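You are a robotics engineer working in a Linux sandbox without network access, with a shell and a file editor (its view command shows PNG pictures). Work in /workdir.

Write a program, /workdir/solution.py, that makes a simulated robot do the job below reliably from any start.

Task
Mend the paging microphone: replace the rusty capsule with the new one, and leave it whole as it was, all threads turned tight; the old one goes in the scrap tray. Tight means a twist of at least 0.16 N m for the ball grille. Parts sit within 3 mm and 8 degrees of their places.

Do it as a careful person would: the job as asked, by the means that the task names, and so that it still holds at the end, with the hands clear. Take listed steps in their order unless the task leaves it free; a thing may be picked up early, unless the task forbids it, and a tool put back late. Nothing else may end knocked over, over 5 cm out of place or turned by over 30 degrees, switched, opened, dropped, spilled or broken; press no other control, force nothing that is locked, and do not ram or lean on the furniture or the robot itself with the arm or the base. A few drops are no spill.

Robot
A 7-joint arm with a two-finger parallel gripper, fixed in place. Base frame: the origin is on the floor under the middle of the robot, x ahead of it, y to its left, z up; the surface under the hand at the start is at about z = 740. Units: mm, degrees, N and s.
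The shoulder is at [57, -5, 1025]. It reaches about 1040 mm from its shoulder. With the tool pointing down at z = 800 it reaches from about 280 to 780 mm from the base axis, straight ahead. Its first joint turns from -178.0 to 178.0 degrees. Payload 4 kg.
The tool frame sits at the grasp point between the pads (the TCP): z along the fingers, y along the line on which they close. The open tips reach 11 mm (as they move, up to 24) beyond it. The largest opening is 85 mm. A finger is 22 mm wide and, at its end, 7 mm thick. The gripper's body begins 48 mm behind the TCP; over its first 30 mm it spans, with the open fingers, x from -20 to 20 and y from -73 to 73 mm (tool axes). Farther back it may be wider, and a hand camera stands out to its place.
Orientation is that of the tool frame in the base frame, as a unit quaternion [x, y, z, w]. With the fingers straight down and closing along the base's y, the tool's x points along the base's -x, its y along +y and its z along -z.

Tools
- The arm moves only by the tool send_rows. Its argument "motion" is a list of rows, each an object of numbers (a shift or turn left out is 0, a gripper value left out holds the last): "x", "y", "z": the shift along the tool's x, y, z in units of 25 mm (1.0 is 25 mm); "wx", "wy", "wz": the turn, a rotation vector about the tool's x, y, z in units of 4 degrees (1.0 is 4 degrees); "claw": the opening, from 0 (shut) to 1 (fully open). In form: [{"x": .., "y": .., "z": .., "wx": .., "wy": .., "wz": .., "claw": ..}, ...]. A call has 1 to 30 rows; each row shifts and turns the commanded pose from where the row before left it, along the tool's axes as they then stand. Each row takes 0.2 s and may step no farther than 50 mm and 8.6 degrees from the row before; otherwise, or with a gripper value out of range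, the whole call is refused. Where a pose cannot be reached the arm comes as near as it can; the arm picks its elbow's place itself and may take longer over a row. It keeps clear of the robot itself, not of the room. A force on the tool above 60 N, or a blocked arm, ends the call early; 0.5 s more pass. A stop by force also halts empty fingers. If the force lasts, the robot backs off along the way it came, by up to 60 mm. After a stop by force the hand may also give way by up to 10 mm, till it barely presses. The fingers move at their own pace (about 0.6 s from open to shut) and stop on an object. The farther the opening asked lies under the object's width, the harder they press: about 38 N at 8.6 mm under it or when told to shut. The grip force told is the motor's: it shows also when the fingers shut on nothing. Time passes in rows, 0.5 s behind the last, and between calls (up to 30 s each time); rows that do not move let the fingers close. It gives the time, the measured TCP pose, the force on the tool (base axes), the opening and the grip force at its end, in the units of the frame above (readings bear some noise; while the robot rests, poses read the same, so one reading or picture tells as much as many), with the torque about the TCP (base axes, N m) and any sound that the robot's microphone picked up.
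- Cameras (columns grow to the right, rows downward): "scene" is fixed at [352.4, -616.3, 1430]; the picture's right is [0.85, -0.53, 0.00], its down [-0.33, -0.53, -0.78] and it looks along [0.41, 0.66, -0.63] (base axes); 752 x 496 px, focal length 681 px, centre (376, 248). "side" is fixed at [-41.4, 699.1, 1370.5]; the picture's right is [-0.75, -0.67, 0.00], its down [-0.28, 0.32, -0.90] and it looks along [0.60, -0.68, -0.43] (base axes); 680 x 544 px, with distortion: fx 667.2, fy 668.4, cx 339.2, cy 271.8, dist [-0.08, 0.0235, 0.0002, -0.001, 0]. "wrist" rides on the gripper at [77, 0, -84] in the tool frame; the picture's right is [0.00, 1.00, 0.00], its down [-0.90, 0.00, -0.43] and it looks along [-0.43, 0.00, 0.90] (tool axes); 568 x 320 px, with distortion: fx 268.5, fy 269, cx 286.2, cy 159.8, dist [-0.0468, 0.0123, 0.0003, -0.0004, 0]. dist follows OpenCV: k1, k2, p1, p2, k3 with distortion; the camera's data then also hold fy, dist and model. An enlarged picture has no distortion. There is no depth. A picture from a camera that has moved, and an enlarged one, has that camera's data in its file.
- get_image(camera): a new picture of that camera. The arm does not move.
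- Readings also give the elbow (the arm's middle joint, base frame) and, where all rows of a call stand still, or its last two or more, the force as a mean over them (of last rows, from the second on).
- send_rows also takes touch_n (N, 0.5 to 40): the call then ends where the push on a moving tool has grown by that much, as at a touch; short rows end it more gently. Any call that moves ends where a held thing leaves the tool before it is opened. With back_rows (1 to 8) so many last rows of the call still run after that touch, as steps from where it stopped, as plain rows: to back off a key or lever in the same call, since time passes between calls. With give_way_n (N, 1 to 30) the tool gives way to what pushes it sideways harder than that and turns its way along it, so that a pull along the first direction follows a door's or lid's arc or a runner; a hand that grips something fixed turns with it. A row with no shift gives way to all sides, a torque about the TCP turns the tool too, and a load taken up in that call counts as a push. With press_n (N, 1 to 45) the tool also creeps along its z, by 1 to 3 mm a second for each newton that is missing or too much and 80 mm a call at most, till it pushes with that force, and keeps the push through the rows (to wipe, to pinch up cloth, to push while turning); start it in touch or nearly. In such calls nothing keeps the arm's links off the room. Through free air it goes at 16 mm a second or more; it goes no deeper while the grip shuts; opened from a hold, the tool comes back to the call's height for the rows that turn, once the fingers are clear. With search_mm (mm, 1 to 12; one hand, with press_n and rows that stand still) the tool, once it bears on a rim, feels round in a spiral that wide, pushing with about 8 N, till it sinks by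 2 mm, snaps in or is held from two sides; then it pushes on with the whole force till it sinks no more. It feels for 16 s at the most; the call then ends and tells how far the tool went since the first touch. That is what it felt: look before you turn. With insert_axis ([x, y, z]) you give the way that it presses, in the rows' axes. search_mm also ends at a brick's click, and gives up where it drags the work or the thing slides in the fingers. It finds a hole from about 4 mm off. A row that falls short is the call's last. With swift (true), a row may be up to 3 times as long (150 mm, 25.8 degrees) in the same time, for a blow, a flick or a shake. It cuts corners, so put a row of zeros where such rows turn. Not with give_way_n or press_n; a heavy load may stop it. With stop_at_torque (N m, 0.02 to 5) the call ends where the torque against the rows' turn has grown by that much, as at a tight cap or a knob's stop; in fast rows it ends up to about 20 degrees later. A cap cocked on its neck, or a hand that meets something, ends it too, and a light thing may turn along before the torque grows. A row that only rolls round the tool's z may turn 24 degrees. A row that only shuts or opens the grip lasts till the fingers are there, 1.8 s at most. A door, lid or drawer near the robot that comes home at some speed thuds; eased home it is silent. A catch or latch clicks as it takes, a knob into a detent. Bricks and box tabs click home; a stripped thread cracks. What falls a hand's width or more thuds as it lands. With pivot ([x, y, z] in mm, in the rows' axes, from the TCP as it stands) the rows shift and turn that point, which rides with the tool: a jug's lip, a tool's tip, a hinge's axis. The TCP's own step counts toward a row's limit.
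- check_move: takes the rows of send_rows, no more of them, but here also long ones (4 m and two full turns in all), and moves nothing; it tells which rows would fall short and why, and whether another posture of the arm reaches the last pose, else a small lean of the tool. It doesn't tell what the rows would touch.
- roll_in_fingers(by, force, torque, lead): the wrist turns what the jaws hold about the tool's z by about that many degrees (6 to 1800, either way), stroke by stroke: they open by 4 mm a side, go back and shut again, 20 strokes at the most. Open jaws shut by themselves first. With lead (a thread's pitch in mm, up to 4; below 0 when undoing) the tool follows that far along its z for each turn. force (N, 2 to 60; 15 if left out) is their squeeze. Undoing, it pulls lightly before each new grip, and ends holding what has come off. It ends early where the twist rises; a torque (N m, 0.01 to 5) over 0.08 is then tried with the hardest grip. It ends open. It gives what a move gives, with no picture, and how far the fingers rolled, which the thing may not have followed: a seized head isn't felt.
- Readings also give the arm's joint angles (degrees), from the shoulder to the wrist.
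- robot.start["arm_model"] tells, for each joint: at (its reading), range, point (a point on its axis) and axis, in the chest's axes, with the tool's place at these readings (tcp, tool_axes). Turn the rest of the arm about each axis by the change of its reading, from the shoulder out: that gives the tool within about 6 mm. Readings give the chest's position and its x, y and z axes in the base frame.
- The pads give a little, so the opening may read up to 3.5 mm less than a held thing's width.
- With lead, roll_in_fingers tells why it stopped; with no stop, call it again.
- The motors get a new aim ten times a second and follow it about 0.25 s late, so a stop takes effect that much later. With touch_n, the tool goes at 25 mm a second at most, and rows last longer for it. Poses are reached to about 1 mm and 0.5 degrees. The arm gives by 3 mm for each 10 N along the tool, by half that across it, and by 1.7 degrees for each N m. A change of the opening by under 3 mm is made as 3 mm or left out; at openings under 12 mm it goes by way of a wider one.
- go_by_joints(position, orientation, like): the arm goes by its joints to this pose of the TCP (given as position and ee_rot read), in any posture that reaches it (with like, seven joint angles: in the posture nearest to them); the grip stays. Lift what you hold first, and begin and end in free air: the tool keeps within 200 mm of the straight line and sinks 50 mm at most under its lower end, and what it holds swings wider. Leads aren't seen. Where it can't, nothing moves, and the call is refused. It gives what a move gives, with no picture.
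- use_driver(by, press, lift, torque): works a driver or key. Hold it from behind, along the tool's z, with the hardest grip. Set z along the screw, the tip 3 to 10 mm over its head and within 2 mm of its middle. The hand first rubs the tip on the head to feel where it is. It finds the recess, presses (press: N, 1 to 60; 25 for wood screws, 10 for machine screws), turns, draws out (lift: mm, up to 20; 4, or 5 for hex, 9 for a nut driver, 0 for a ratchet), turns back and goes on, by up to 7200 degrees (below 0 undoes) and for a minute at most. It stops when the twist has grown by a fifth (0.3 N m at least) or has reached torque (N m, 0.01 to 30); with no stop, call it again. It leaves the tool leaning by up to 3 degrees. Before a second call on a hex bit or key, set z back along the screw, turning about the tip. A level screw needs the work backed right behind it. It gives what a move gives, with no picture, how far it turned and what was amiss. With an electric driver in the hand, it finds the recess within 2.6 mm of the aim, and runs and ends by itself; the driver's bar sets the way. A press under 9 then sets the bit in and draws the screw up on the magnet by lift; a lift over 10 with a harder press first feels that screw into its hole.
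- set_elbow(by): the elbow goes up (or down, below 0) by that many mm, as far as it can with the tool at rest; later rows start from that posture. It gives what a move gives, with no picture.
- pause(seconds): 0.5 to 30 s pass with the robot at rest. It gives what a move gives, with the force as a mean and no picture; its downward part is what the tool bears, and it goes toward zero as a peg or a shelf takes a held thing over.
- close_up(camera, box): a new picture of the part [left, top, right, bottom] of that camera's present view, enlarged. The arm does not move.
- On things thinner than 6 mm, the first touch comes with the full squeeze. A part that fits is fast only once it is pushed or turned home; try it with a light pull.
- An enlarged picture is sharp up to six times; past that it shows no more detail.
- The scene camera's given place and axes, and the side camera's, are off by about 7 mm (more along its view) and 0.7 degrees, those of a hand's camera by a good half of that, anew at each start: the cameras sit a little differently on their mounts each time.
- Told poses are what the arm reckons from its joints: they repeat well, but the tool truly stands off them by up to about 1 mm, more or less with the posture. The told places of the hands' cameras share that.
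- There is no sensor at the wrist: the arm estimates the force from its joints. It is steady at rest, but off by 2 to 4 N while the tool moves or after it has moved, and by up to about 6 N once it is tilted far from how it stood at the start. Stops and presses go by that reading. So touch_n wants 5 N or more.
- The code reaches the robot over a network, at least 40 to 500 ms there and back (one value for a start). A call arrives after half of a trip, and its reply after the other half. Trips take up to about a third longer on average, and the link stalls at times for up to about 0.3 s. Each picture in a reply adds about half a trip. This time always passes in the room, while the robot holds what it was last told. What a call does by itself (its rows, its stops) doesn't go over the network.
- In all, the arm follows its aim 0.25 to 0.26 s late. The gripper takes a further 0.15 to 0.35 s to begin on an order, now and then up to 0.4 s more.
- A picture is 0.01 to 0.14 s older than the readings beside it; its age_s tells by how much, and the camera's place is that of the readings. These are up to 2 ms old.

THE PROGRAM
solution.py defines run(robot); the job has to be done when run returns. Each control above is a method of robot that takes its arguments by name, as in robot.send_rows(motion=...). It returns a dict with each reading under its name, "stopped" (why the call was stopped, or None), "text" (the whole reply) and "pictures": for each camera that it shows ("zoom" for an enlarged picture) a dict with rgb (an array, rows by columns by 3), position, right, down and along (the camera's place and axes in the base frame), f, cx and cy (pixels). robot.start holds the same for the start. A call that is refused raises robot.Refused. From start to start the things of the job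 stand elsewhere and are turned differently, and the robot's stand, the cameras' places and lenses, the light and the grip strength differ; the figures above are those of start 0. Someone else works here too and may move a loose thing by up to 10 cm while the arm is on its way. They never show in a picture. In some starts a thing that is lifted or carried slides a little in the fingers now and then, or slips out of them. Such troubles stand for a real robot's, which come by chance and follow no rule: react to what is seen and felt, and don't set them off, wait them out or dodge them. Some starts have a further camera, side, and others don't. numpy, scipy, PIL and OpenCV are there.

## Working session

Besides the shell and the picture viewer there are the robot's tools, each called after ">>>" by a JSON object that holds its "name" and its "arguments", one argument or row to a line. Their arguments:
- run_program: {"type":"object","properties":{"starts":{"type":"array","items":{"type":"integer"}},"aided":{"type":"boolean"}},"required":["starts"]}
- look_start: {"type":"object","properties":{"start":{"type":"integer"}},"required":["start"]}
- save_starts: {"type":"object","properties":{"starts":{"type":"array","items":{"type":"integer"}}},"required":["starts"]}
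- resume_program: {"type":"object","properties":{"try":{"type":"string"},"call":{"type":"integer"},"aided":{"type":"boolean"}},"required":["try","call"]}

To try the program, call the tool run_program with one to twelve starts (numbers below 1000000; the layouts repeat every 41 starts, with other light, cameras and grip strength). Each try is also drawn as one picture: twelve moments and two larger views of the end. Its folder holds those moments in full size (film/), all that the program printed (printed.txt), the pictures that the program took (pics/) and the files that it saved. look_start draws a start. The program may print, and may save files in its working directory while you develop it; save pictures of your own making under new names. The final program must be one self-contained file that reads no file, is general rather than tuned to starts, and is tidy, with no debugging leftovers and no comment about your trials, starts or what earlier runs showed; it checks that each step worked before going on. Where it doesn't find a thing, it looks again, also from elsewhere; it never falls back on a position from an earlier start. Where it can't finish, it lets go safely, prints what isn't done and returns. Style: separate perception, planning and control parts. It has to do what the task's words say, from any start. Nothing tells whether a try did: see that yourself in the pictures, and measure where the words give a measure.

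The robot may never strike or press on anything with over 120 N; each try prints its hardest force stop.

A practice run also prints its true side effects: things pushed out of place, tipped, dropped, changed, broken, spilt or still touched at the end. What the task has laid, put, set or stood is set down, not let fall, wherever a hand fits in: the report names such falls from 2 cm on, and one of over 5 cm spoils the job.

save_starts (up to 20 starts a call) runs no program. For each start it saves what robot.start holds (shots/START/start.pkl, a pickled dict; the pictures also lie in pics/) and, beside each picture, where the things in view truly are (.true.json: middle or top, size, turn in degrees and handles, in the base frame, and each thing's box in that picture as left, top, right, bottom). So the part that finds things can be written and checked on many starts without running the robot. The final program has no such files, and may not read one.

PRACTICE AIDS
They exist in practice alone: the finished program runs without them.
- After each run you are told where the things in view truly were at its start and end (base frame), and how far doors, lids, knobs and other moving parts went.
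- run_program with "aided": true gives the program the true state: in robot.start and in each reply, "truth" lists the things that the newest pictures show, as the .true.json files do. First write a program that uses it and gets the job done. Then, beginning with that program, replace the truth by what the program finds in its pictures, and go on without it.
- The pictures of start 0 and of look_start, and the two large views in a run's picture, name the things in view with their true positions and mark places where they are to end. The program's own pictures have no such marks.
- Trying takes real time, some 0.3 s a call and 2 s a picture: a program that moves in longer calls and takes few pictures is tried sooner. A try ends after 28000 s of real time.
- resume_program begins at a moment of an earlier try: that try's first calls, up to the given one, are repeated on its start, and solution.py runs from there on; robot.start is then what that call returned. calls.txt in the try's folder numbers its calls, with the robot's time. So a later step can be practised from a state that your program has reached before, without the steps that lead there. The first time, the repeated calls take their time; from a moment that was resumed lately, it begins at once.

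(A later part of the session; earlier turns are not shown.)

```bash
cd /workdir; cat dev/src/30_things* dev/src/35_bench*
```

```text
# ======================================================================================
# Perception: the things of the job
# ======================================================================================

TABLE_TOP = 740.0
BOARD_TOP = TABLE_TOP + 9
TRAY_FLOOR = BOARD_TOP + 4
NECK_TOP = BOARD_TOP + 97


@dataclass(frozen=True, eq=False)
class Part:
    """A round part of the microphone. Heights along its axis are counted from its middle."""
    name: str
    shape: object               # what is fitted to the pictures
    ends: tuple                 # the shapes that tell its two ends apart
    stands_out: float           # by how much its cue exceeds that of its surroundings
    radius: float
    half_length: float
    holdable: tuple             # the stretch of its axis that the pads may hold
    grip_height: float          # the TCP's height when it is held from above
    gaps: tuple                 # by how much the fingers may open beyond its width to take it
    give: float                 # how far it is squeezed if it is soft; a hard part gets the full grip
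    seat: float                 # the height of its middle on the microphone, in the base frame
    lying_tilt: float = 90.0    # the tilt of its axis when it rests on its side

    def seated(self, microphone):
        return Pose(at_height(microphone, self.seat))

    def rest_height(self, axis):
        """The height of its middle over a level surface when it stands or lies with this axis."""
        return self.half_length if abs(axis[2]) > 0.9 else self.radius


BALL = [(24.8 * np.cos(a), 24.8 * np.sin(a)) for a in np.radians(np.arange(-48, 90, 8))]
GRILLE = Part('ball grille', Solid(revolved(*BALL, (25.7, -1.5), (25.7, 1.5), (15.5, -24.5)), speckle, 0.06), (), 0.1,
              radius=26, half_length=25, holdable=(-2, 2), grip_height=4, gaps=(33, 10), give=0,
              seat=BOARD_TOP + 115, lying_tilt=108)
FOAM = Part('foam liner', Solid(revolved((13.5, -14.5), (13.5, 11.3), (11.4, 14.5)), yellowness, 0.06),
            (Solid(revolved((10.3, -14.5), (10.3, -14.4)), dullness, 0.08),), 0.15,
            radius=13.5, half_length=14.5, holdable=(-13, 11), grip_height=14.5, gaps=(16, 6), give=4,
            seat=BOARD_TOP + 111.5)
NEW_CAPSULE = Part('new capsule', Band(9.9, -4.6, 9.2, blueness, 0.06),
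                   (Solid(revolved((4.8, -15.5), (5.5, -14.7), (5.5, -10)), dullness, 0.2),
                    Solid(revolved((7.8, 15.4), (7.8, 15.5)), dullness, 0.2)), 0.07,
                   radius=10, half_length=15.5, holdable=(-9, 14), grip_height=20, gaps=(14, 5), give=0,
                   seat=BOARD_TOP + 106.5)
RUSTY_CAPSULE = replace(NEW_CAPSULE, name='rusty capsule', stands_out=0.08,
                        shape=Solid(revolved((5.5, -15.5), (10, -9.5), (10, 14.5), (9, 15.5)), redness, 0.02))
RUSTY_ON_RED = replace(RUSTY_CAPSULE, shape=replace(RUSTY_CAPSULE.shape, measure=paleness, contrast=0.06))
BASE = Solid(revolved((59.95, 6.4), (59.95, 14.7)), darkness, 0.06)


@dataclass(frozen=True, eq=False)
class Prism:
    """An upright block on the table; its footprint is a rounded rectangle, or only the wall round one."""
    centre: np.ndarray
    top: float
    rounding: float
    half_length: float = 0.0
    half_width: float = 0.0
    heading: float = 0.0
    wall: float = 0.0

    def margin(self, points):
        """The level distance from the footprint, negative inside it."""
        offset = points[..., :2] - self.centre[:2]
        along = np.abs(offset @ bearing(self.heading)[:2]) - self.half_length
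        across = np.abs(offset @ bearing(self.heading + 90)[:2]) - self.half_width
        outside = np.hypot(np.maximum(along, 0), np.maximum(across, 0))
        return outside + np.minimum(np.maximum(along, across), 0) - self.rounding

    def corners(self, spare):
        """The corners of a box that holds the block with so much to spare."""
        length, width = np.array([self.half_length, self.half_width]) + self.rounding + spare
        local = box_corners((-length, length), (-width, width), (BOARD_TOP, self.top))
        return local @ rotation(self.heading * UP).T + at_height(self.centre, 0)

    def distance(self, points):
        margin, over = self.margin(points), points[..., 2] - self.top
        if self.wall:
            margin = np.abs(margin + self.wall / 2) - self.wall / 2
        return np.hypot(np.maximum(margin, 0), np.maximum(over, 0)) + np.minimum(np.maximum(margin, over), 0)


@dataclass(frozen=True)
class Fixture:
    """A thing on the bench that is only looked at: its form, and the cue that shows it."""
    name: str
    form: Prism
    depth: float
    measure: Callable
    contrast: float


BOARD = Fixture('board', Prism(np.zeros(3), BOARD_TOP, 1, 239, 119), 0.5, blueness, 0.02)
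TRAY = Fixture('scrap tray', Prism(np.zeros(3), BOARD_TOP + 22, 8, 47, 34.5, wall=4), 20, redness, 0.08)
HOLDER = Fixture('capsule holder', Prism(np.zeros(3), BOARD_TOP + 11, 22), 0.5, whiteness, 0.1)
FOOT = Fixture('microphone', Prism(np.zeros(3), BOARD_TOP + 14, 60), 8, dullness, 0.15)


def match(views, fixture, middle, extent):
    """The place and heading, up to `extent` from the middle, where a fixture's footprint stands out most."""
    form = fixture.form
    size = np.hypot(form.half_length, form.half_width) + form.rounding
    cell = float(np.clip(size / 20, 2, 6))

    def grid(half):
        ticks = np.arange(-int(half / cell), int(half / cell) + 1) * cell
        return np.stack([*np.meshgrid(ticks, ticks, indexing='ij'), np.zeros((len(ticks),) * 2)], -1)

    points = grid(extent + size) + at_height(middle, form.top)
    layer = np.zeros(points.shape[:2], np.float32)
    for view in views:
        pixels = view.project(points)
        cue, seen = sample(view.cue(fixture.measure, middle), pixels), view.shows(pixels)
        if seen.any():
            layer += seen * np.clip(cue - np.median(cue[seen]), -4 * fixture.contrast, 4 * fixture.contrast)
    allowed = np.abs(points - middle)[..., :2].max(-1) <= extent
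    best = (-np.inf, form)
    for heading in range(0, 180, 4) if form.half_length else [0]:
        margin = replace(form, heading=heading).margin(grid(size + 5 * cell))
        inside, outside = (margin < 0) & (margin > -5 * cell), (margin >= 0) & (margin < 5 * cell)
        kernel = (inside / inside.sum() - outside / outside.sum()).astype(np.float32)
        score = np.where(allowed, cv2.filter2D(layer, -1, kernel, borderType=cv2.BORDER_CONSTANT), -np.inf)
        peak = np.unravel_index(score.argmax(), score.shape)
        if score[peak] > best[0]:
            best = (score[peak], replace(form, centre=points[peak], heading=heading))
    return best[1]


def measure_fixture(views, fixture, middle, extent):
    """A fixture's footprint fitted to the views, or None if its outline isn't there."""
    rough = match(views, fixture, middle, extent)
    corners = box_corners((-rough.half_width, rough.half_width), (0, fixture.depth),
                          (-rough.half_length, rough.half_length))
    surface = (corners[:, None] + circle(rough.rounding, 0)[::3, [0, 2, 1]]).reshape(-1, 3)
    found = fit(views, Solid(surface, fixture.measure, fixture.contrast, play=1.5),
                Pose(rough.centre, bearing(rough.heading)), shift=(8, 8, 0), turn=(0, 0, 4), reach=10)
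    if found.support < 0.5:
        return None
    return replace(rough, centre=found.pose.centre, heading=heading_of(found.pose.axis))


def measure_microphone(views, near, extent, height_slack=0):
    """The middle of the microphone's base on the board, up to `extent` from a point, or None."""
    rough = match(views, FOOT, near, extent).centre
    found = fit(views, BASE, Pose(at_height(rough, BOARD_TOP)), shift=(10, 10, height_slack), reach=10)
    return at_height(found.pose.centre, BOARD_TOP) if found.support > 0.4 else None


def holds_something(view, tray):
    """Whether a patch the size of a capsule covers the red of the tray."""
    ticks = np.arange(-60, 60, 2.0)
    points = at_height(tray.centre, TRAY_FLOOR + 10) + np.stack(np.meshgrid(ticks, ticks, [0]), -1).reshape(-1, 3)
    pixels = view.project(points[tray.margin(points) < -tray.wall - 3])
    red = sample(view.cue(redness, tray.centre), pixels[view.shows(pixels)][None])
    return 4 * (red < 0.55 * np.median(red)).sum() > 120


def blobs(view, part, near):
    """Pixels at the middle of patches that may be this part, the likeliest first."""
    size = part.radius * view.magnification(near)
    cue = view.cue(part.shape.measure, near)
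    relief = morph(cue, cv2.MORPH_TOPHAT, 3.4 * size, cv2.MORPH_RECT)
    found = []
    for level in part.stands_out * np.array([1, 2]):
        mask = morph(((relief > level) * view.open).astype(np.uint8), cv2.MORPH_OPEN, 0.2 * size)
        count, labels = cv2.connectedComponents(mask)
        for patch in (labels == i for i in range(1, count)):
            share = patch.sum() / (np.pi * size ** 2)
            if not 0.08 < share < 3.5:
                continue
            away = cv2.distanceTransform((~patch).astype(np.uint8), cv2.DIST_L2, 3) * view.open
            around = cue[(away > 0.3 * size) & (away < 0.8 * size)]
            inner, outer = np.percentile(cue[patch], 75), np.percentile(around, 88) if around.size else np.inf
            if inner - outer > 0.6 * part.stands_out:
                middle = np.argwhere(patch & (cue > (inner + outer) / 2)).mean(0)[::-1]
                if all(np.linalg.norm(middle - other) > size for _, other in found):
                    found.append(((inner - outer) * min(share, 0.5), middle))
    return [pixel for _, pixel in sorted(found, key=lambda item: -item[0])]


def grille_axis(views, centre):
    """The axis of a loose grille. Its band tells it: the one great circle along which the ball is smooth."""
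    poles = np.vstack([circle(np.sin(tilt), np.cos(tilt), np.arange(0, 2 * np.pi, 0.05 / np.sin(tilt)))
                       for tilt in np.radians(np.arange(3, 91, 3))])
    band = circle(25.6, 0, np.linspace(0, 2 * np.pi, 240))
    rings = np.array([band @ frame_about(pole).T for pole in poles])
    roughness, count = 0.3, 3
    for view in views:
        pixels = view.project(centre + rings)
        seen = ((rings @ unit(view.origin - centre) > 9) & view.shows(pixels))[:, 1:]
        steps = np.abs(np.diff(sample(view.cue(dullness, centre), pixels)))
        roughness, count = roughness + (np.minimum(steps, 0.1) * seen).sum(1), count + seen.sum(1)
    upper = Pose(centre, poles[np.argmin(roughness / count)])
    end = upper.frame.points(revolved((3, 24), (6, 24), (9, 24)))
    if upper.tilt > 55 or any(view.level(speckle, end) < 0.15 for view in views):
        return -upper.axis
    return upper.axis if upper.tilt > 25 else UP


def pose_on_bench(views, part, pixel, floor):
    """The pose of a part that stands or lies at this pixel of the first view, or None if it isn't there."""
    def start(axis):
        pose = Pose(views[0].point_at(pixel, floor + part.rest_height(axis)), axis)
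        outline, _ = part.shape.outline((views[0].origin - pose.centre) @ pose.frame.axes)
        middle = pose.frame.points(outline).mean(0)
        return Pose(pose.centre + views[0].point_at(pixel, middle[2]) - middle, axis)

    def merit(found):
        ends = sum(support_at(views, end, found.pose) for end in part.ends)
        return found.support + 0.5 * ends + 0.1 * (found.pose.tilt < 1)

    fits = [fit(views, part.shape, start(UP), shift=6, reach=7)]
    if part is GRILLE:
        centre = fits[0].pose.centre
        fits = [fit(views, part.shape, Pose(centre, grille_axis(views, centre)), shift=3, reach=3)]
    else:
        fits.append(fit(views, part.shape, start(-UP), shift=6, reach=7))
        fits += [fit(views, part.shape, start(bearing(h)), shift=6, turn=25, reach=7) for h in range(0, 360, 30)]
    best = max(fits, key=merit)
    if part in (RUSTY_CAPSULE, RUSTY_ON_RED) and is_blue_or_yellow(views, best.pose):
        return None
    return settled(views, part, best.pose, floor) if shown_in_all(views, part, best.pose) else None


def is_blue_or_yellow(views, pose):
    """Whether what stands at this pose has the band of the new capsule, or the colour of the foam liner."""
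    yellow = views[-1].level(yellowness, pose.frame.points(revolved((5, -5), (5, 5))))
    return yellow > 0.3 or support_at(views, NEW_CAPSULE.shape, pose) > 0.3


def settled(views, part, pose, floor):
    """The pose fitted anew at the height of rest, if it is that of a part which stands or lies flat on the floor."""
    height = floor + part.rest_height(pose.axis)
    if abs(pose.centre[2] - height) > 3 or 4 < pose.tilt % 90 < 86:
        return pose
    return fit(views, part.shape, Pose(at_height(pose.centre, height), pose.axis), shift=(3, 3, 0), reach=3).pose


def shown_in_all(views, part, pose):
    return all(support_at([view], part.shape, pose) > 0.35 for view in views)


def part_on_neck(views, microphone, parts):
    """The first of these parts that shows on the microphone and its pose, or (None, None)."""
    for part in parts:
        seat = part.seated(microphone)
        fits = [fit(views, part.shape, Pose(seat.centre + lift * UP), shift=(2, 2, 6), reach=5,
                    turn=0 if part is GRILLE else 3) for lift in (0, 12, 24)]
        best = max(fits, key=lambda found: found.support)
        if shown_in_all(views, part, best.pose):
            return part, best.pose
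    return None, None


@dataclass
class Bench:
    """What has been seen of the bench."""
    board: Prism
    microphone: np.ndarray
    tray: Prism = None
    holder: Prism = None
    stack: list = field(default_factory=list)       # the parts on the microphone, from below
    loose: dict = field(default_factory=dict)       # the last seen poses of the parts that are not
    blocked: list = field(default_factory=list)     # spots on which nothing could be set down

    @property
    def away(self):
        """The level direction across the board that leads away from the robot."""
        across = bearing(self.board.heading + 90)
        return across * np.sign(across @ self.board.centre)

    @property
    def summit(self):
        """The height of the microphone as it stands now."""
        return max([NECK_TOP] + [part.seat + part.half_length for part in self.stack])

    def place(self, back, left):
        """A point on the table, measured from the middle of the board."""
        return at_height(self.board.centre + back * self.away + left * np.cross(UP, self.away), TABLE_TOP)

    def floor(self, point):
        if self.in_tray(point):
            return TRAY_FLOOR
        if self.holder and self.holder.margin(point) < -self.holder.rounding / 2:
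            return self.holder.top - 6.5
        return BOARD_TOP if self.board.margin(point) < 0 else TABLE_TOP

    def in_tray(self, point):
        return self.tray is not None and self.tray.margin(point) < -self.tray.wall

    def in_work_area(self, point):
        """Whether a point is on or round the board, and short of whatever stands behind it."""
        offset = point - self.board.centre
        back, aside = offset @ self.away, abs(offset @ np.cross(UP, self.away))
        return -420 < back < 140 and aside < (350 if back > -40 else 520)

    def surfaces(self):
        """What things rest on."""
        found = [Prism(self.board.centre, TABLE_TOP, 5000), self.board]
        return found + ([replace(self.tray, top=TRAY_FLOOR, wall=0)] if self.tray else [])

    def obstacles(self, without=None):
        microphone = [(60, BOARD_TOP + 15), (52, BOARD_TOP + 19), (40, BOARD_TOP + 23), (19, NECK_TOP - 7), (13.5, NECK_TOP)]
        microphone += [(part.radius, part.seat + part.half_length) for part in self.stack if part is not without]
        found = [Prism(self.microphone, top, radius) for radius, top in microphone]
        found += [Prism(pose.centre, pose.centre[2] + part.rest_height(pose.axis), part.radius,
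                        part.half_length * np.hypot(*pose.axis[:2]) / 2, heading=heading_of(pose.axis))
                  for part, pose in self.loose.items() if part is not without]
        return found + [self.behind()] + [prism for prism in (self.tray, self.holder) if prism]

    def behind(self):
        """The space behind the board, where other things stand."""
        return replace(self.board, centre=self.place(345, 0), top=1010, half_length=700, half_width=200)

    def headroom(self):
        """What a travelling hand keeps out of: the space of the loose things, and that round the microphone."""
        return [Prism(self.board.centre, BOARD_TOP + 62, 5000), Prism(self.microphone, self.summit + 14, 55),
                self.behind()]

    def look_of(self, part, point):
        """What a part looks like at this point."""
        return RUSTY_ON_RED if part is RUSTY_CAPSULE and self.in_tray(point) else part

    def screened(self, view, look):
        """The part of a view in which this look tells the rusty capsule: the tray, or all but the tray."""
        if look is RUSTY_ON_RED:
            return view.within(view.hull(self.tray.corners(spare=-1)))
        if look is RUSTY_CAPSULE:
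            return view.within(1 - view.hull(self.tray.corners(spare=3)))
        return view

    def sightings(self, view, part):
        """The points of the work area at which this view may show the part, the likeliest first."""
        height = BOARD_TOP + part.radius
        looks = (RUSTY_ON_RED, part) if part is RUSTY_CAPSULE else (part,)
        points = [view.point_at(pixel, height) for look in looks
                  for pixel in blobs(self.screened(view, look), look, view.point_at(view.size / 2, height))]
        taken = [(pose.centre, other.radius) for other, pose in self.loose.items() if other is not part]
        return [point for point in points if self.in_work_area(point)
                and all(level_distance(point, centre) > radius for centre, radius in taken)]
```

```bash
cd /workdir; cat dev/src/38_eyes* dev/src/40_paths* dev/src/42_hand* dev/src/44_grasps* dev/src/50_arm*
```

```text
class Eyes:
    """Takes the pictures, and knows how the wrist camera truly sits on the hand."""

    def __init__(self, robot, arm):
        self.robot, self.arm = robot, arm
        self.first_hand, self.first_view = arm.frame, View(robot.start['pictures']['wrist'])

    def fixed(self):
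        return [View(self.robot.get_image(camera=name)['pictures'][name])
                for name in self.robot.start['pictures'] if name != 'wrist']

    def wide(self):
        return self._wrist_view(self.robot.get_image(camera='wrist')['pictures']['wrist'])

    def close(self, point, half_size):
        """An enlarged wrist picture of what lies within half_size of the point."""
        point = self.first_hand.points(self.arm.frame.to_tool(Pose(point)).centre)
        pixel, half = self.first_view.project(point), half_size * self.first_view.magnification(point)
        low = np.clip(pixel - half, 0, self.first_view.size - 24)
        high = np.clip(pixel + half, low + 24, self.first_view.size)
        box = [int(edge) for edge in (*low, *high)]
        return self._wrist_view(self.robot.close_up(camera='wrist', box=box)['pictures']['zoom'])

    def calibrate(self, views, microphone):
        """Fits the camera's mount, and the microphone's place, to views of its base from all round."""
        found = fit(views, BASE, Pose(microphone), shift=(10, 10, 0), reach=10, remount=(4, 4, 6, 0.4, 0.4, 0.4))
        if found.support < 0.5:
            return None
        self.first_view.remount(found.mount)
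        return found.pose.centre

    def _wrist_view(self, picture):
        view = View(picture, self.first_view.mount)
        view.hide_fingers(self.arm.frame, self.arm.width)
        return view


# ======================================================================================
# Planning: paths
# ======================================================================================

SHOULDER = np.array([60.0, 0.0, 1025.0])


def azimuth(point):
    return heading_of(point - SHOULDER)


def tool_axes(heading, lean=np.zeros(3)):
    """The tool pointing down with its camera toward the heading, then turned by the level rotation vector `lean`."""
    return rotation(lean) @ np.column_stack([bearing(heading), bearing(heading - 90), -UP])


def attitude(frame):
    """The inverse of tool_axes: the camera's heading from the arm's own, and the lean."""
    lean = swing(-UP, frame.axes[:, 2])
    return wrapped(heading_of(lean.T @ frame.axes[:, 0]) - azimuth(frame.origin)), rotation_vector(lean)


def above(point, z, twist=0.0):
    """The tool pointing down over a point, its camera `twist` degrees from facing away from the robot."""
    return Frame(at_height(point, z), tool_axes(azimuth(point) + twist))


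def turn_between(a, b):
    return float(np.linalg.norm(rotation_vector(a.axes.T @ b.axes)))


def straight_path(start, goal, step, turn):
    """Frames along the straight line, on which the camera never swings past the side that faces the robot."""
    (twist0, lean0), (twist1, lean1) = attitude(start), attitude(goal)
    heading0, heading1 = twist0 + azimuth(start.origin), twist1 + azimuth(goal.origin)
    sweep = np.hypot(heading1 - heading0, np.linalg.norm(lean1 - lean0))
    count = max(1, int(np.ceil(max(np.linalg.norm(goal.origin - start.origin) / step, sweep / turn))))
    return [Frame(start.origin + share * (goal.origin - start.origin),
                  tool_axes(heading0 + share * (heading1 - heading0), lean0 + share * (lean1 - lean0)))
            for share in np.arange(1, count + 1) / count]


def rows_through(frames):
    rows = []
    for a, b in zip(frames, frames[1:]):
        values = [*((b.origin - a.origin) @ a.axes / 25), *(rotation_vector(a.axes.T @ b.axes) / 4)]
        rows.append(dict(zip(('x', 'y', 'z', 'wx', 'wy', 'wz'), np.round(values, 6).tolist())))
    return rows


# ======================================================================================
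# Planning: room for the hand, and ease for the arm
# ======================================================================================

UPPER_ARM, FOREARM, HAND_LENGTH = 421.0, 314.0, 310.0
PAD_HALF_WIDTH, PAD_LENGTH = 11.0, 37.0


def box_points(xs, ys, zs, spacing):
    ticks = [np.linspace(low, high, int(np.ceil(abs(high - low) / spacing)) + 1) for low, high in (xs, ys, zs)]
    return box_corners(*ticks)


HAND_BODY = np.vstack([box_points((-20, 20), (-73, 73), (-78, -48), 20),
                       box_points((-43, 43), (-43, 43), (-300, -78), 24),
                       box_points((-62, -40), (-25, 25), (-130, -90), 20),
                       box_points((62, 98), (-18, 18), (-115, -82), 18),
                       box_points((40, 80), (-45, 45), (-165, -140), 20)])


@cache
def finger_points(opening):
    tip, inner, across = fingertip_reach(opening), opening / 2, (-PAD_HALF_WIDTH, PAD_HALF_WIDTH)
    finger = np.vstack([box_points(across, (inner, inner + 7.5), (tip - 4, tip), 4),
                        box_points(across, (inner, inner + 15), (tip - PAD_LENGTH, tip - 6), 8),
                        box_points((-20, 20), (inner, inner + 32), (-48, tip - 33), 14)])
    return np.vstack([finger, finger * [1, -1, 1]])


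def clearance(points, prisms):
    return min(float(prism.distance(points).min()) for prism in prisms)


def room(bench, part, frame, opening, width):
    """The room to spare round the hand as it closes on a part, or opens from it; negative if there is none."""
    fingers = frame.points(np.vstack([finger_points(opening), finger_points(width)]))
    surfaces, obstacles = bench.surfaces(), bench.obstacles(without=part)
    if clearance(fingers, surfaces) < 1.4:
        return -1.0
    return min(clearance(fingers, obstacles) - 1.2, clearance(frame.points(HAND_BODY), surfaces + obstacles) - 10)


def strain(frame):
    """How awkward a pose is for the arm with its elbow up: near 0 when easy, over 1 when too much."""
    along = frame.axes[:, 2]
    line = frame.origin - HAND_LENGTH * along - SHOULDER
    span = np.linalg.norm(line)
    level = unit(np.cross(UP, line))
    sag = np.arccos(np.clip((span ** 2 + FOREARM ** 2 - UPPER_ARM ** 2) / (2 * span * FOREARM), -1, 1))
    forearm = rotation(level * np.degrees(sag)) @ unit(line)
    hinge = unit(np.cross(forearm, along))
    loads = [(span - 530) / 187, (angle_between(forearm, along) - 65) / 47, angle_between(hinge, level) / 125,
             angle_between(hinge, -frame.axes[:, 1]) / 160, attitude(frame)[0] / 155]
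    return float(np.sum(np.power(loads, 6)))


def lean_of(frame):
    return angle_between(frame.axes[:, 2], -UP)


def roll_of(frame):
    """How far from level the line is on which the fingers close, as a sine."""
    return abs(frame.axes[2, 1])


def travel_height(bench, start, goal, load):
    """The lowest height at which the tool, with the points of what it carries, passes over everything."""
    points = np.vstack([finger_points(0), finger_points(85), HAND_BODY, load])
    path = [start] + straight_path(start, goal, 25, 15)
    height, headroom = min(start.origin[2], goal.origin[2]), bench.headroom()
    while height < 1060 and any(clearance(frame.at_height(height).points(points), headroom) < 0 for frame in path):
        height += 8
    return height


def viewpoint(bench, target, distance, twist, lean=0.0):
    """The tool aimed at a target from above; it leans outward as far as the arm needs, and keeps off everything."""
    def aimed(angle, back):
        axes = tool_axes(azimuth(target) + twist, angle * bearing(azimuth(target) - 90))
        return Frame(target - back * axes[:, 2], axes)

    def fits(frame):
        span = np.linalg.norm(frame.origin - HAND_LENGTH * frame.axes[:, 2] - SHOULDER)
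        points = frame.points(np.vstack([finger_points(0), finger_points(85), HAND_BODY]))
        return span < 690 and (bench is None or clearance(points, bench.headroom()) >= 0)

    options = [aimed(lean + more, distance + back) for back in range(0, 200, 20) for more in range(0, 31, 5)]
    return next(filter(fits, options), options[-1])


# ======================================================================================
# Planning: grasps and places
# ======================================================================================

@dataclass(frozen=True, eq=False)
class Grip:
    """A way to hold a part: its pose in the tool frame, and its width between the pads."""
    part: Part
    pose: Pose
    width: float
    weakness: float = 0.0
    fit_to_mount: bool = True

    @property
    def from_above(self):
        return self.pose.axis[2] < -0.8

    @property
    def squeeze(self):
        """The opening to ask for."""
        return self.width - self.part.give if self.part.give else 0.0

    @property
    def points(self):
        """The rims of the held part, in the tool frame."""
        part = self.part
        return self.pose.frame.points(revolved((part.radius, -part.half_length), (part.radius, part.half_length))[::6])

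    def frames(self, target, most_lean):
        """The tool frames in which the held part has the target pose, all round its axis."""
        turns = rotation(np.outer(np.arange(0, 360, 10), UP))
        return [Frame(target.centre - axes @ self.pose.centre, axes)
                for axes in frame_about(target.axis) @ turns @ frame_about(self.pose.axis).T
                if -axes[2, 2] >= np.cos(np.radians(most_lean))]


@dataclass(frozen=True)
class Grasp:
    grip: Grip
    frame: Frame
    opening: float
    cost: float

    @property
    def way_out(self):
        """The steepest direction in which the part leaves the open fingers."""
        closing = self.frame.axes[:, 1]
        return unit(UP - closing * (closing @ UP))


def top_grip(part):
    return Grip(part, Pose(part.grip_height * UP, -UP), 2 * part.radius)


def side_grips(part):
    """Grips across the part, with the fingers slanted to its axis and the camera looking at its side."""
    width, (low, high) = 2 * part.radius, part.holdable
    tip, run = fingertip_reach(width), np.arange(-40, 40, 0.5)
    forms = [*itertools.product((15, 30), (12, 15)),
             *itertools.product((40, 50, 60, 75, 90, 110, 135, -90, -110, -130), (4, 6, 8))]
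    for slant, depth in forms:
        axis = rotation([0, slant, 0]) @ -UP
        deeper = unit(UP - axis * axis[2])
        line = deeper * (tip * deeper[2] + PAD_HALF_WIDTH * abs(deeper[0]) - depth) + np.outer(run, axis)
        chord = line[(np.abs(line[:, 0]) <= PAD_HALF_WIDTH) & (line[:, 2] <= tip)]
        half = len(chord) / 4
        for station in np.arange(low + 2, high, 3.0):
            held = min(station + half, high) - max(station - half, low)
            centre = chord.mean(0) - station * axis
            lowest = ((finger_points(width) - centre) @ axis).min()
            if held >= 7:
                yield Grip(part, Pose(centre, axis), width, 6 / held + 2 / depth, lowest > low + 1.5)


def rough_grips(part):
    """Grips from end to end, or askew, which serve to take a part out of a tight place."""
    angles = (90, -90) if part.give else (90, -90, 20, -20, 160, -160, 35, -35, 145, -145, 75, -75, 105, -105)
    for depth, offset, angle in itertools.product((5, 8), (0, -4, 4), angles):
        axis = bearing(angle)
        width = 2 * float(np.abs(axis[:2]) @ [part.radius, part.half_length])
        pose = Pose(np.array([offset, 0, fingertip_reach(width) - depth]), axis)
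        yield Grip(part, pose, width, 1 + 2 / depth + abs(offset) / 10 + 3 * abs(axis[0] * axis[1]), False)


def ball_grips(part):
    """Grips on the grille with the fingers slanted to its axis, best on its band, which serve to stand it up."""
    for slant, side, skew in itertools.product(range(15, 150, 15), (-1, 1), (0, 45, -45)):
        pose = Pose(part.grip_height * UP, rotation(skew * UP) @ rotation([0, side * slant, 0]) @ -UP)
        yield Grip(part, pose, 2 * part.radius, abs(skew) / 30, False)


def easiest_frame(bench, grip, targets, most_lean, most_strain):
    """The tool frame that brings a held part to one of the target poses with the least strain, or None."""
    frames = [frame for target in targets for frame in grip.frames(target, most_lean)]
    for frame in sorted(frames, key=lambda frame: strain(frame) + 3 * roll_of(frame)):
        if strain(frame) < most_strain and room(bench, grip.part, frame, grip.width + 10, grip.width) >= 0:
            return frame
    return None


def plan_mounting(bench, grip):
    """The tool frame that holds the part in its seat on the microphone, or None if the grip is no good for it."""
    if not grip.fit_to_mount:
        return None
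    return easiest_frame(bench, grip, [grip.part.seated(bench.microphone)], 76, 1)


def plan_setting_down(bench, grip, spot):
    """The tool frame that stands the part on a spot, or else lays it there so that it is easy to take up."""
    def frame_for(axes):
        targets = [Pose(at_height(spot, bench.floor(spot) + grip.part.rest_height(axis)), axis) for axis in axes]
        return easiest_frame(bench, grip, targets, 52, 3)

    standing = frame_for([UP]) if grip.from_above or grip.part is GRILLE else None
    if standing or grip.from_above:
        return standing
    return frame_for([rotation(grip.part.lying_tilt * bearing(azimuth(spot) + 90 + side * 110)) @ UP for side in (-1, 1)])


def sequel_cost(bench, grip):
    """How awkward it is to bring a part held like this to where it belongs; None if it can't even be put down."""
    if grip.part is RUSTY_CAPSULE:
        frame = plan_setting_down(bench, grip, bench.tray.centre)
    else:
        frame = plan_mounting(bench, grip)
    if frame:
        return strain(frame) + lean_of(frame) / 50
    frame = plan_setting_down(bench, grip, parking_spots(bench, grip.part)[0])
    if frame is None:
        return None
    still_tipped = grip.part is GRILLE and frame.to_base(grip.pose).tilt > 45
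    return 4.5 + strain(frame) + 4 * still_tipped


def plan_grasps(bench, part, pose):
    """The grasps of a loose part, the best first."""
    others, most_lean = (ball_grips(part), 68) if part is GRILLE else ([*side_grips(part), *rough_grips(part)], 52)
    options = []
    for grip in (top_grip(part), *others):
        frames = [frame for frame in grip.frames(pose, most_lean) if roll_of(frame) < 0.45 and strain(frame) < 3]
        sequel = sequel_cost(bench, grip) if frames else None
        for frame in frames if sequel is not None else []:
            cost = grip.weakness + sequel + strain(frame) + 4 * roll_of(frame)
            options += [Grasp(grip, frame, min(grip.width + gap, 85), cost + 5 / gap) for gap in part.gaps]
    grasps = []
    for grasp in sorted(options, key=lambda grasp: grasp.cost):
        spare = min(room(bench, part, grasp.frame.shifted(back * grasp.way_out), grasp.opening, grasp.grip.width)
                    for back in (0, 10))
        if spare >= 0:
            grasps.append(replace(grasp, cost=grasp.cost + 1 / (1 + spare)))
        if len(grasps) >= 12:
            break
    return sorted(grasps, key=lambda grasp: grasp.cost)


def parking_spots(bench, part):
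    """Spots on the table in front of the board, those with the most room round them first."""
    spots = [bench.place(back, left) for back in (-185, -200) for left in (120, -120, 0, 60, -60, 180, -180)]
    others = [pose.centre for other, pose in bench.loose.items() if other is not part] + bench.blocked
    return sorted(spots, key=lambda spot: -min([115] + [level_distance(spot, other) for other in others]))


# ======================================================================================
# Control: the arm
# ======================================================================================

class Mishap(Exception):
    """A step has not gone as planned, so that the bench has to be looked at anew."""


class Arm:
    """Moves the tool; keeps the pose that was commanded, the latest reading and the sounds that were heard."""
    ROW_SHIFT, ROW_TURN, ROW_ROLL = 25.0, 7.5, 23.0

    def __init__(self, robot):
        self.robot = robot
        self.reading = robot.start
        self.aim, self.aim_checks = self.frame, 1
        self.sounds = []

    @property
    def frame(self):
        return Frame(np.array(self.reading['position'], float), Rotation.from_quat(self.reading['ee_rot']).as_matrix())

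    @property
    def width(self):
        return self.reading['gripper_width']

    @property
    def squeeze(self):
        return self.reading['finger_force']

    @property
    def torque(self):
        """The torque about the vertical that the work puts on the tool."""
        return self.reading['ft_torque'][2]

    @property
    def is_contorted(self):
        """Whether the elbow has swung far round, or the wrist has flipped over."""
        joints = self.reading['joint angles']
        return abs(joints[2]) > 100 or joints[5] < 0

    def _call(self, control, **arguments):
        """Works a control of the robot and tells why it was stopped, if it was."""
        try:
            self.reading = control(**arguments)
        except self.robot.Refused as refusal:
            raise Mishap(f'a move was refused ({refusal})') from refusal
        for line in self.reading['text'].splitlines():
            if line.startswith('heard'):
                self.sounds += re.findall(r'snap|pop', line)
        return self.reading['stopped']

    def _lose_aim(self):
        self.aim, self.aim_checks = self.frame, 0

    def check_aim(self):
        """In free air the measured pose scatters about the commanded one, so it corrects the record of that."""
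        gap, turn = self.frame.origin - self.aim.origin, rotation_vector(self.frame.axes @ self.aim.axes.T)
        self.aim_checks = 1 if np.linalg.norm(gap) > 3 or np.linalg.norm(turn) > 2 else min(self.aim_checks + 1, 4)
        self.aim = Frame(self.aim.origin + gap / self.aim_checks, rotation(turn / self.aim_checks) @ self.aim.axes)

    def follow(self, frames, **options):
        """Runs through the frames and tells why the tool was stopped, if it was."""
        for first in range(0, len(frames), 30):
            start, leg = self.aim, frames[first:first + 30]
            stopped = self._call(self.robot.send_rows, motion=rows_through([start] + leg), **options)
            self.aim = leg[-1]
            if stopped and 'lies on the row' in stopped:
                way = unit(leg[-1].origin - start.origin)
                self.aim = start.shifted(way * (way @ (self.frame.origin - start.origin)))
            elif stopped or 'press_n' in options or 'give_way_n' in options:
                self._lose_aim()
            if stopped:
                return stopped
        return None

    def move(self, goal, step=ROW_SHIFT, **options):
        """Goes to a goal in free air."""
        stopped = self.follow(straight_path(self.aim, goal, step, self.ROW_TURN), **options)
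        if stopped:
            raise Mishap(stopped)
        self.check_aim()

    def rise(self, by, step=ROW_SHIFT, **options):
        self.move(self.aim.shifted(by * UP), step, **options)

    def relax(self):
        """Aims at where the tool is, so that it no longer pulls sideways on a fixed thing that it holds."""
        self.follow([Frame(at_height(self.frame.origin, self.aim.origin[2]), self.aim.axes)])

    def feel(self, goal, force, step=3.0):
        """Goes toward a goal until the tool meets this force; tells whether it was stopped."""
        return bool(self.follow(straight_path(self.aim, goal, step, self.ROW_TURN), touch_n=force))

    def press_down(self, force, rows, **options):
        down = (-UP @ self.aim.axes).tolist()
        return self.follow([self.aim] * rows, press_n=force, insert_axis=down, **options)

    def roll(self, degrees, step=ROW_ROLL, sink=0.0, **options):
        """Turns the tool about its own z, while it sinks along it."""
        shares = np.linspace(0, 1, int(np.ceil(abs(degrees) / step)) + 1)[1:]
        return self.follow([Frame(self.aim.points(share * sink * UP), self.aim.axes @ rotation(share * degrees * UP))
                            for share in shares], **options)

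    def grip(self, opening):
        for _ in range(3):
            if not self._call(self.robot.send_rows, motion=[{'claw': min(opening / 85, 1.0)}]):
                return
            self._lose_aim()

    def can_follow(self, goals):
        """Whether the arm reaches all the way through these goals."""
        path = [self.aim]
        for goal in goals:
            path += straight_path(path[-1], goal, 70, 25)
        return 'fall short' not in self.robot.check_move(motion=rows_through(path)[:30])['text']

    def go_by_joints(self, goal):
        """Goes to a goal high over the bench, with the elbow up and the wrist in the middle of its range."""
        self._call(self.robot.go_by_joints, position=goal.origin.tolist(),
                   orientation=Rotation.from_matrix(goal.axes).as_quat().tolist(),
                   like=[azimuth(goal.origin), 30, 0, 70, 0, 80, 0])
        self._lose_aim()
```

```bash
cd /workdir; cat dev/src/60_carrier* dev/src/62_scout*
```

```text
# ======================================================================================
# Control: carrying
# ======================================================================================

class Carrier:
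    """Takes the hand over the bench, closes it on parts and puts them down."""
    STAND_OFF = 45.0

    def __init__(self, arm, bench):
        self.arm, self.bench = arm, bench
        self.grip = None

    def straighten(self):
        """Brings a contorted arm back to its usual posture, high over the table."""
        if self.arm.is_contorted:
            self.arm.rise(max(0, 1080 - self.arm.aim.origin[2]))
            self.arm.go_by_joints(above(self.bench.place(-185, 0), 1080))

    def waypoints(self, goal):
        """Up, across and down to a goal."""
        start = self.arm.aim
        height = travel_height(self.bench, start, goal, self.grip.points if self.grip else np.zeros((0, 3)))
        return [frame.at_height(max(frame.origin[2], height)) for frame in (start, goal)] + [goal]

    def travel(self, goal):
        for waypoint in self.waypoints(goal):
            if np.linalg.norm(waypoint.origin - self.arm.aim.origin) > 1 or turn_between(waypoint, self.arm.aim) > 1:
                self.arm.move(waypoint)

    def can_reach(self, frame):
        return self.arm.can_follow(self.waypoints(frame.shifted(self.STAND_OFF * UP)) + [frame])

    def approach(self, frame):
        """Goes the last stretch to a grasp with open fingers, ready to stop at a touch."""
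        if self.arm.feel(frame, 8, step=5):
            raise Mishap('the hand met something on its way to a grasp')

    def close_on(self, grip):
        """Shuts the fingers and tells whether they found the part between them."""
        self.arm.grip(grip.squeeze)
        if grip.part.give:
            return self.arm.squeeze > 0.8 or self.arm.width > grip.squeeze + 1
        return 2 * grip.part.radius - 4.5 < self.arm.width < grip.width + 3

    def take_hold(self, grip, pose):
        """Notes that the fingers now hold a part which they have closed on at this pose."""
        centre = self.arm.frame.to_tool(pose).centre * [1, 0, 1]
        self.grip = replace(grip, pose=Pose(centre, grip.pose.axis))
        self.bench.loose.pop(grip.part, None)

    def lower(self, frame, beyond):
        """Lowers what is held to a frame, and a little beyond, until it rests; tells how high above it that is."""
        for _ in range(3):
            before = self.arm.frame.origin[2]
            stopped = self.arm.feel(frame.shifted(-beyond * UP), 6)
            height = self.arm.frame.origin[2]
            if not stopped or height < frame.origin[2] + 2 or before - height < 2:
                break
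        return self.arm.frame.origin[2] - frame.origin[2]

    def let_go(self, gap=12):
        self.arm.grip(self.arm.width + gap)
        self.grip = None
        self.arm.rise(self.STAND_OFF)

    def set_down(self, spots):
        """Sets what is held down on the first of these spots that takes it."""
        for spot in spots:
            frame = plan_setting_down(self.bench, self.grip, spot)
            if frame is None or not self.can_reach(frame):
                continue
            self.travel(frame.shifted(32 * UP))
            if self.lower(frame, beyond=5) < 14:
                self.bench.loose[self.grip.part] = frame.to_base(self.grip.pose)
                self.let_go()
                return
            self.bench.blocked.append(spot)
        raise Mishap(f'there is no room to set the {self.grip.part.name} down')

    def park(self):
        self.set_down(parking_spots(self.bench, self.grip.part))


# ======================================================================================
# Control: looking
# ======================================================================================

def survey(arm, eyes):
    """Finds the board roughly with the fixed cameras, then the board and the microphone from above."""
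    hint = match(eyes.fixed(), BOARD, np.array([600, 0, BOARD_TOP]), 450).centre
    for aside, nearer in ((0, 0), (0, 120), (-200, 60), (200, 60), (-400, 100), (400, 100)):
        spot = hint + [-nearer, aside, 0]
        arm.go_by_joints(viewpoint(None, spot, 325, twist=0, lean=20))
        views = [eyes.wide()]
        board = match(views, BOARD, spot, 250)
        microphone = measure_microphone(views, board.centre, 220, height_slack=10)
        if microphone is not None:
            return Bench(board, microphone, stack=[RUSTY_CAPSULE, FOAM, GRILLE])
    raise Mishap('the microphone is nowhere to be seen')


class Scout:
    """Takes the wrist camera to where things can be seen, and keeps the record of the bench up to date."""

    def __init__(self, carrier, eyes):
        self.carrier, self.eyes, self.bench = carrier, eyes, carrier.bench
        self.calibrated = False

    def face(self, point, distance, twist, lean=0):
        self.carrier.straighten()
        self.carrier.travel(viewpoint(self.bench, point, distance, twist, lean))

    def both_sides(self):
        """Two headings of the camera that tell depth between them, the nearer one first."""
        return (55, -55) if attitude(self.carrier.arm.aim)[0] > 0 else (-55, 55)

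    def calibrate(self):
        """Looks at the microphone from all round, which tells the camera's mount and the layout of the board."""
        bench, views = self.bench, []
        for distance, twist in ((280, 0), (280, 120), (190, 120), (190, 0), (280, -120), (190, -120)):
            self.face(bench.microphone, distance, twist)
            views.append(self.eyes.wide())
        microphone = self.eyes.calibrate(views, bench.microphone)
        if microphone is None:
            raise Mishap('the microphone does not show clearly')
        self.calibrated = True
        bench.microphone = microphone
        bench.board = measure_fixture(views, BOARD, bench.board.centre, 60) or bench.board
        bench.tray = measure_fixture(views, TRAY, bench.board.centre, 260)
        bench.holder = measure_fixture(views, HOLDER, bench.board.centre, 260)
        sightings = [point for view in views for point in bench.sightings(view, NEW_CAPSULE)[:1]]
        if sightings:
            bench.loose[NEW_CAPSULE] = Pose(np.median(sightings, axis=0))

    def lookouts(self, near=None):
        """Wide views, first of the surroundings of a point, then of the whole work area from several sides."""
        if near is not None:
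            self.face(at_height(near, BOARD_TOP), 260, 0, lean=15)
            yield self.eyes.wide()
        for back, left, twist in ((0, 0, 0), (-180, 0, 0), (-60, -150, 90), (-60, 150, -90), (-60, 0, 140),
                                  (-60, -260, -60), (-60, 260, 60)):
            self.face(self.bench.place(back, left), 290, twist, lean=15)
            yield self.eyes.wide()

    def find_microphone(self, twist):
        """Measures the microphone's place from right above, after a search if it is no longer there."""
        bench, lookouts = self.bench, self.lookouts(self.bench.microphone)
        while True:
            self.face(bench.microphone, 190, twist)
            view = self.eyes.close(bench.microphone + 10 * UP, 72)
            found = fit([view], BASE, Pose(bench.microphone), shift=(6, 6, 0), reach=7)
            if found.support > 0.5:
                bench.microphone = found.pose.centre
                return
            places = (measure_microphone([view], bench.microphone, 150) for view in lookouts)
            place = next((place for place in places if place is not None), None)
            if place is None:
                raise Mishap('the microphone is nowhere to be seen')
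            bench.microphone = place

    def find_tray(self):
        bench = self.bench
        near = bench.tray.centre if bench.tray else None
        for view in self.lookouts(near):
            tray = measure_fixture([view], TRAY, bench.board.centre, 330)
            if tray:
                bench.tray = tray
                return view
        raise Mishap('the scrap tray is nowhere to be seen')

    def inspect_neck(self):
        """The uppermost part on the microphone and its pose; (None, None) for the rusty capsule or for none."""
        parts = (GRILLE, FOAM) if RUSTY_CAPSULE in self.bench.stack else (GRILLE, FOAM, NEW_CAPSULE)
        views = []
        for twist in self.both_sides():
            self.find_microphone(twist)
            views.append(self.eyes.close(at_height(self.bench.microphone, GRILLE.seat), 38))
        return part_on_neck(views, self.bench.microphone, parts)

    def sees_foam_under_grille(self):
        """Whether the foam liner stands on the microphone, under the grille that the hand has lifted off it."""
        view = self.eyes.close(at_height(self.bench.microphone, GRILLE.seat), 38)
        held = self.carrier.arm.frame.to_base(self.carrier.grip.pose)
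        view.hide(held.frame.points(1.06 * GRILLE.shape.surface))
        return part_on_neck([view], self.bench.microphone, [FOAM])[0] is FOAM

    def sees_scrap_in_tray(self):
        view = self.find_tray()
        return holds_something(view, self.bench.tray)

    def close_view(self, look, point, margin):
        return self.bench.screened(self.eyes.close(point, look.radius + margin), look)

    def examine(self, part, point):
        """The pose of a loose part that is about at this point, or None if it is not."""
        look, (first, second) = self.bench.look_of(part, point), self.both_sides()
        for _ in range(2):
            self.face(point, 110, first)
            views = [self.close_view(look, point, 24)]
            pixels = blobs(views[0], look, point)
            if not pixels:
                return None
            aim, point = point, views[0].point_at(pixels[0], point[2])
            if level_distance(aim, point) < 20:
                break
        self.face(point, 110, second)
        views.append(self.close_view(look, point, 24))
        return pose_on_bench(views, look, pixels[0], self.bench.floor(point))

    def find(self, part):
        """The pose of a loose part, which is looked for where it was last seen and then everywhere."""
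        last = self.bench.loose.pop(part, None)
        leads = (point for view in self.lookouts(last and last.centre) for point in self.bench.sightings(view, part)[:3])
        for point in itertools.chain([last.centre] if last else [], leads):
            pose = self.examine(part, point)
            if pose:
                self.bench.loose[part] = pose
                return pose
        raise Mishap(f'the {part.name} is nowhere to be seen')

    def look_again(self, part, pose):
        """A loose part's pose as seen from where the hand is now, provided that it has stayed in its place."""
        look = self.bench.look_of(part, pose.centre)
        views = [self.close_view(look, pose.centre, 14)]
        found = fit(views, look.shape, pose, shift=(3, 3, 0), turn=(0, 0, 4), reach=4)
        if not shown_in_all(views, look, found.pose) or level_distance(found.pose.centre, pose.centre) > 4:
            raise Mishap(f'the {part.name} has been moved')
        return found.pose
```

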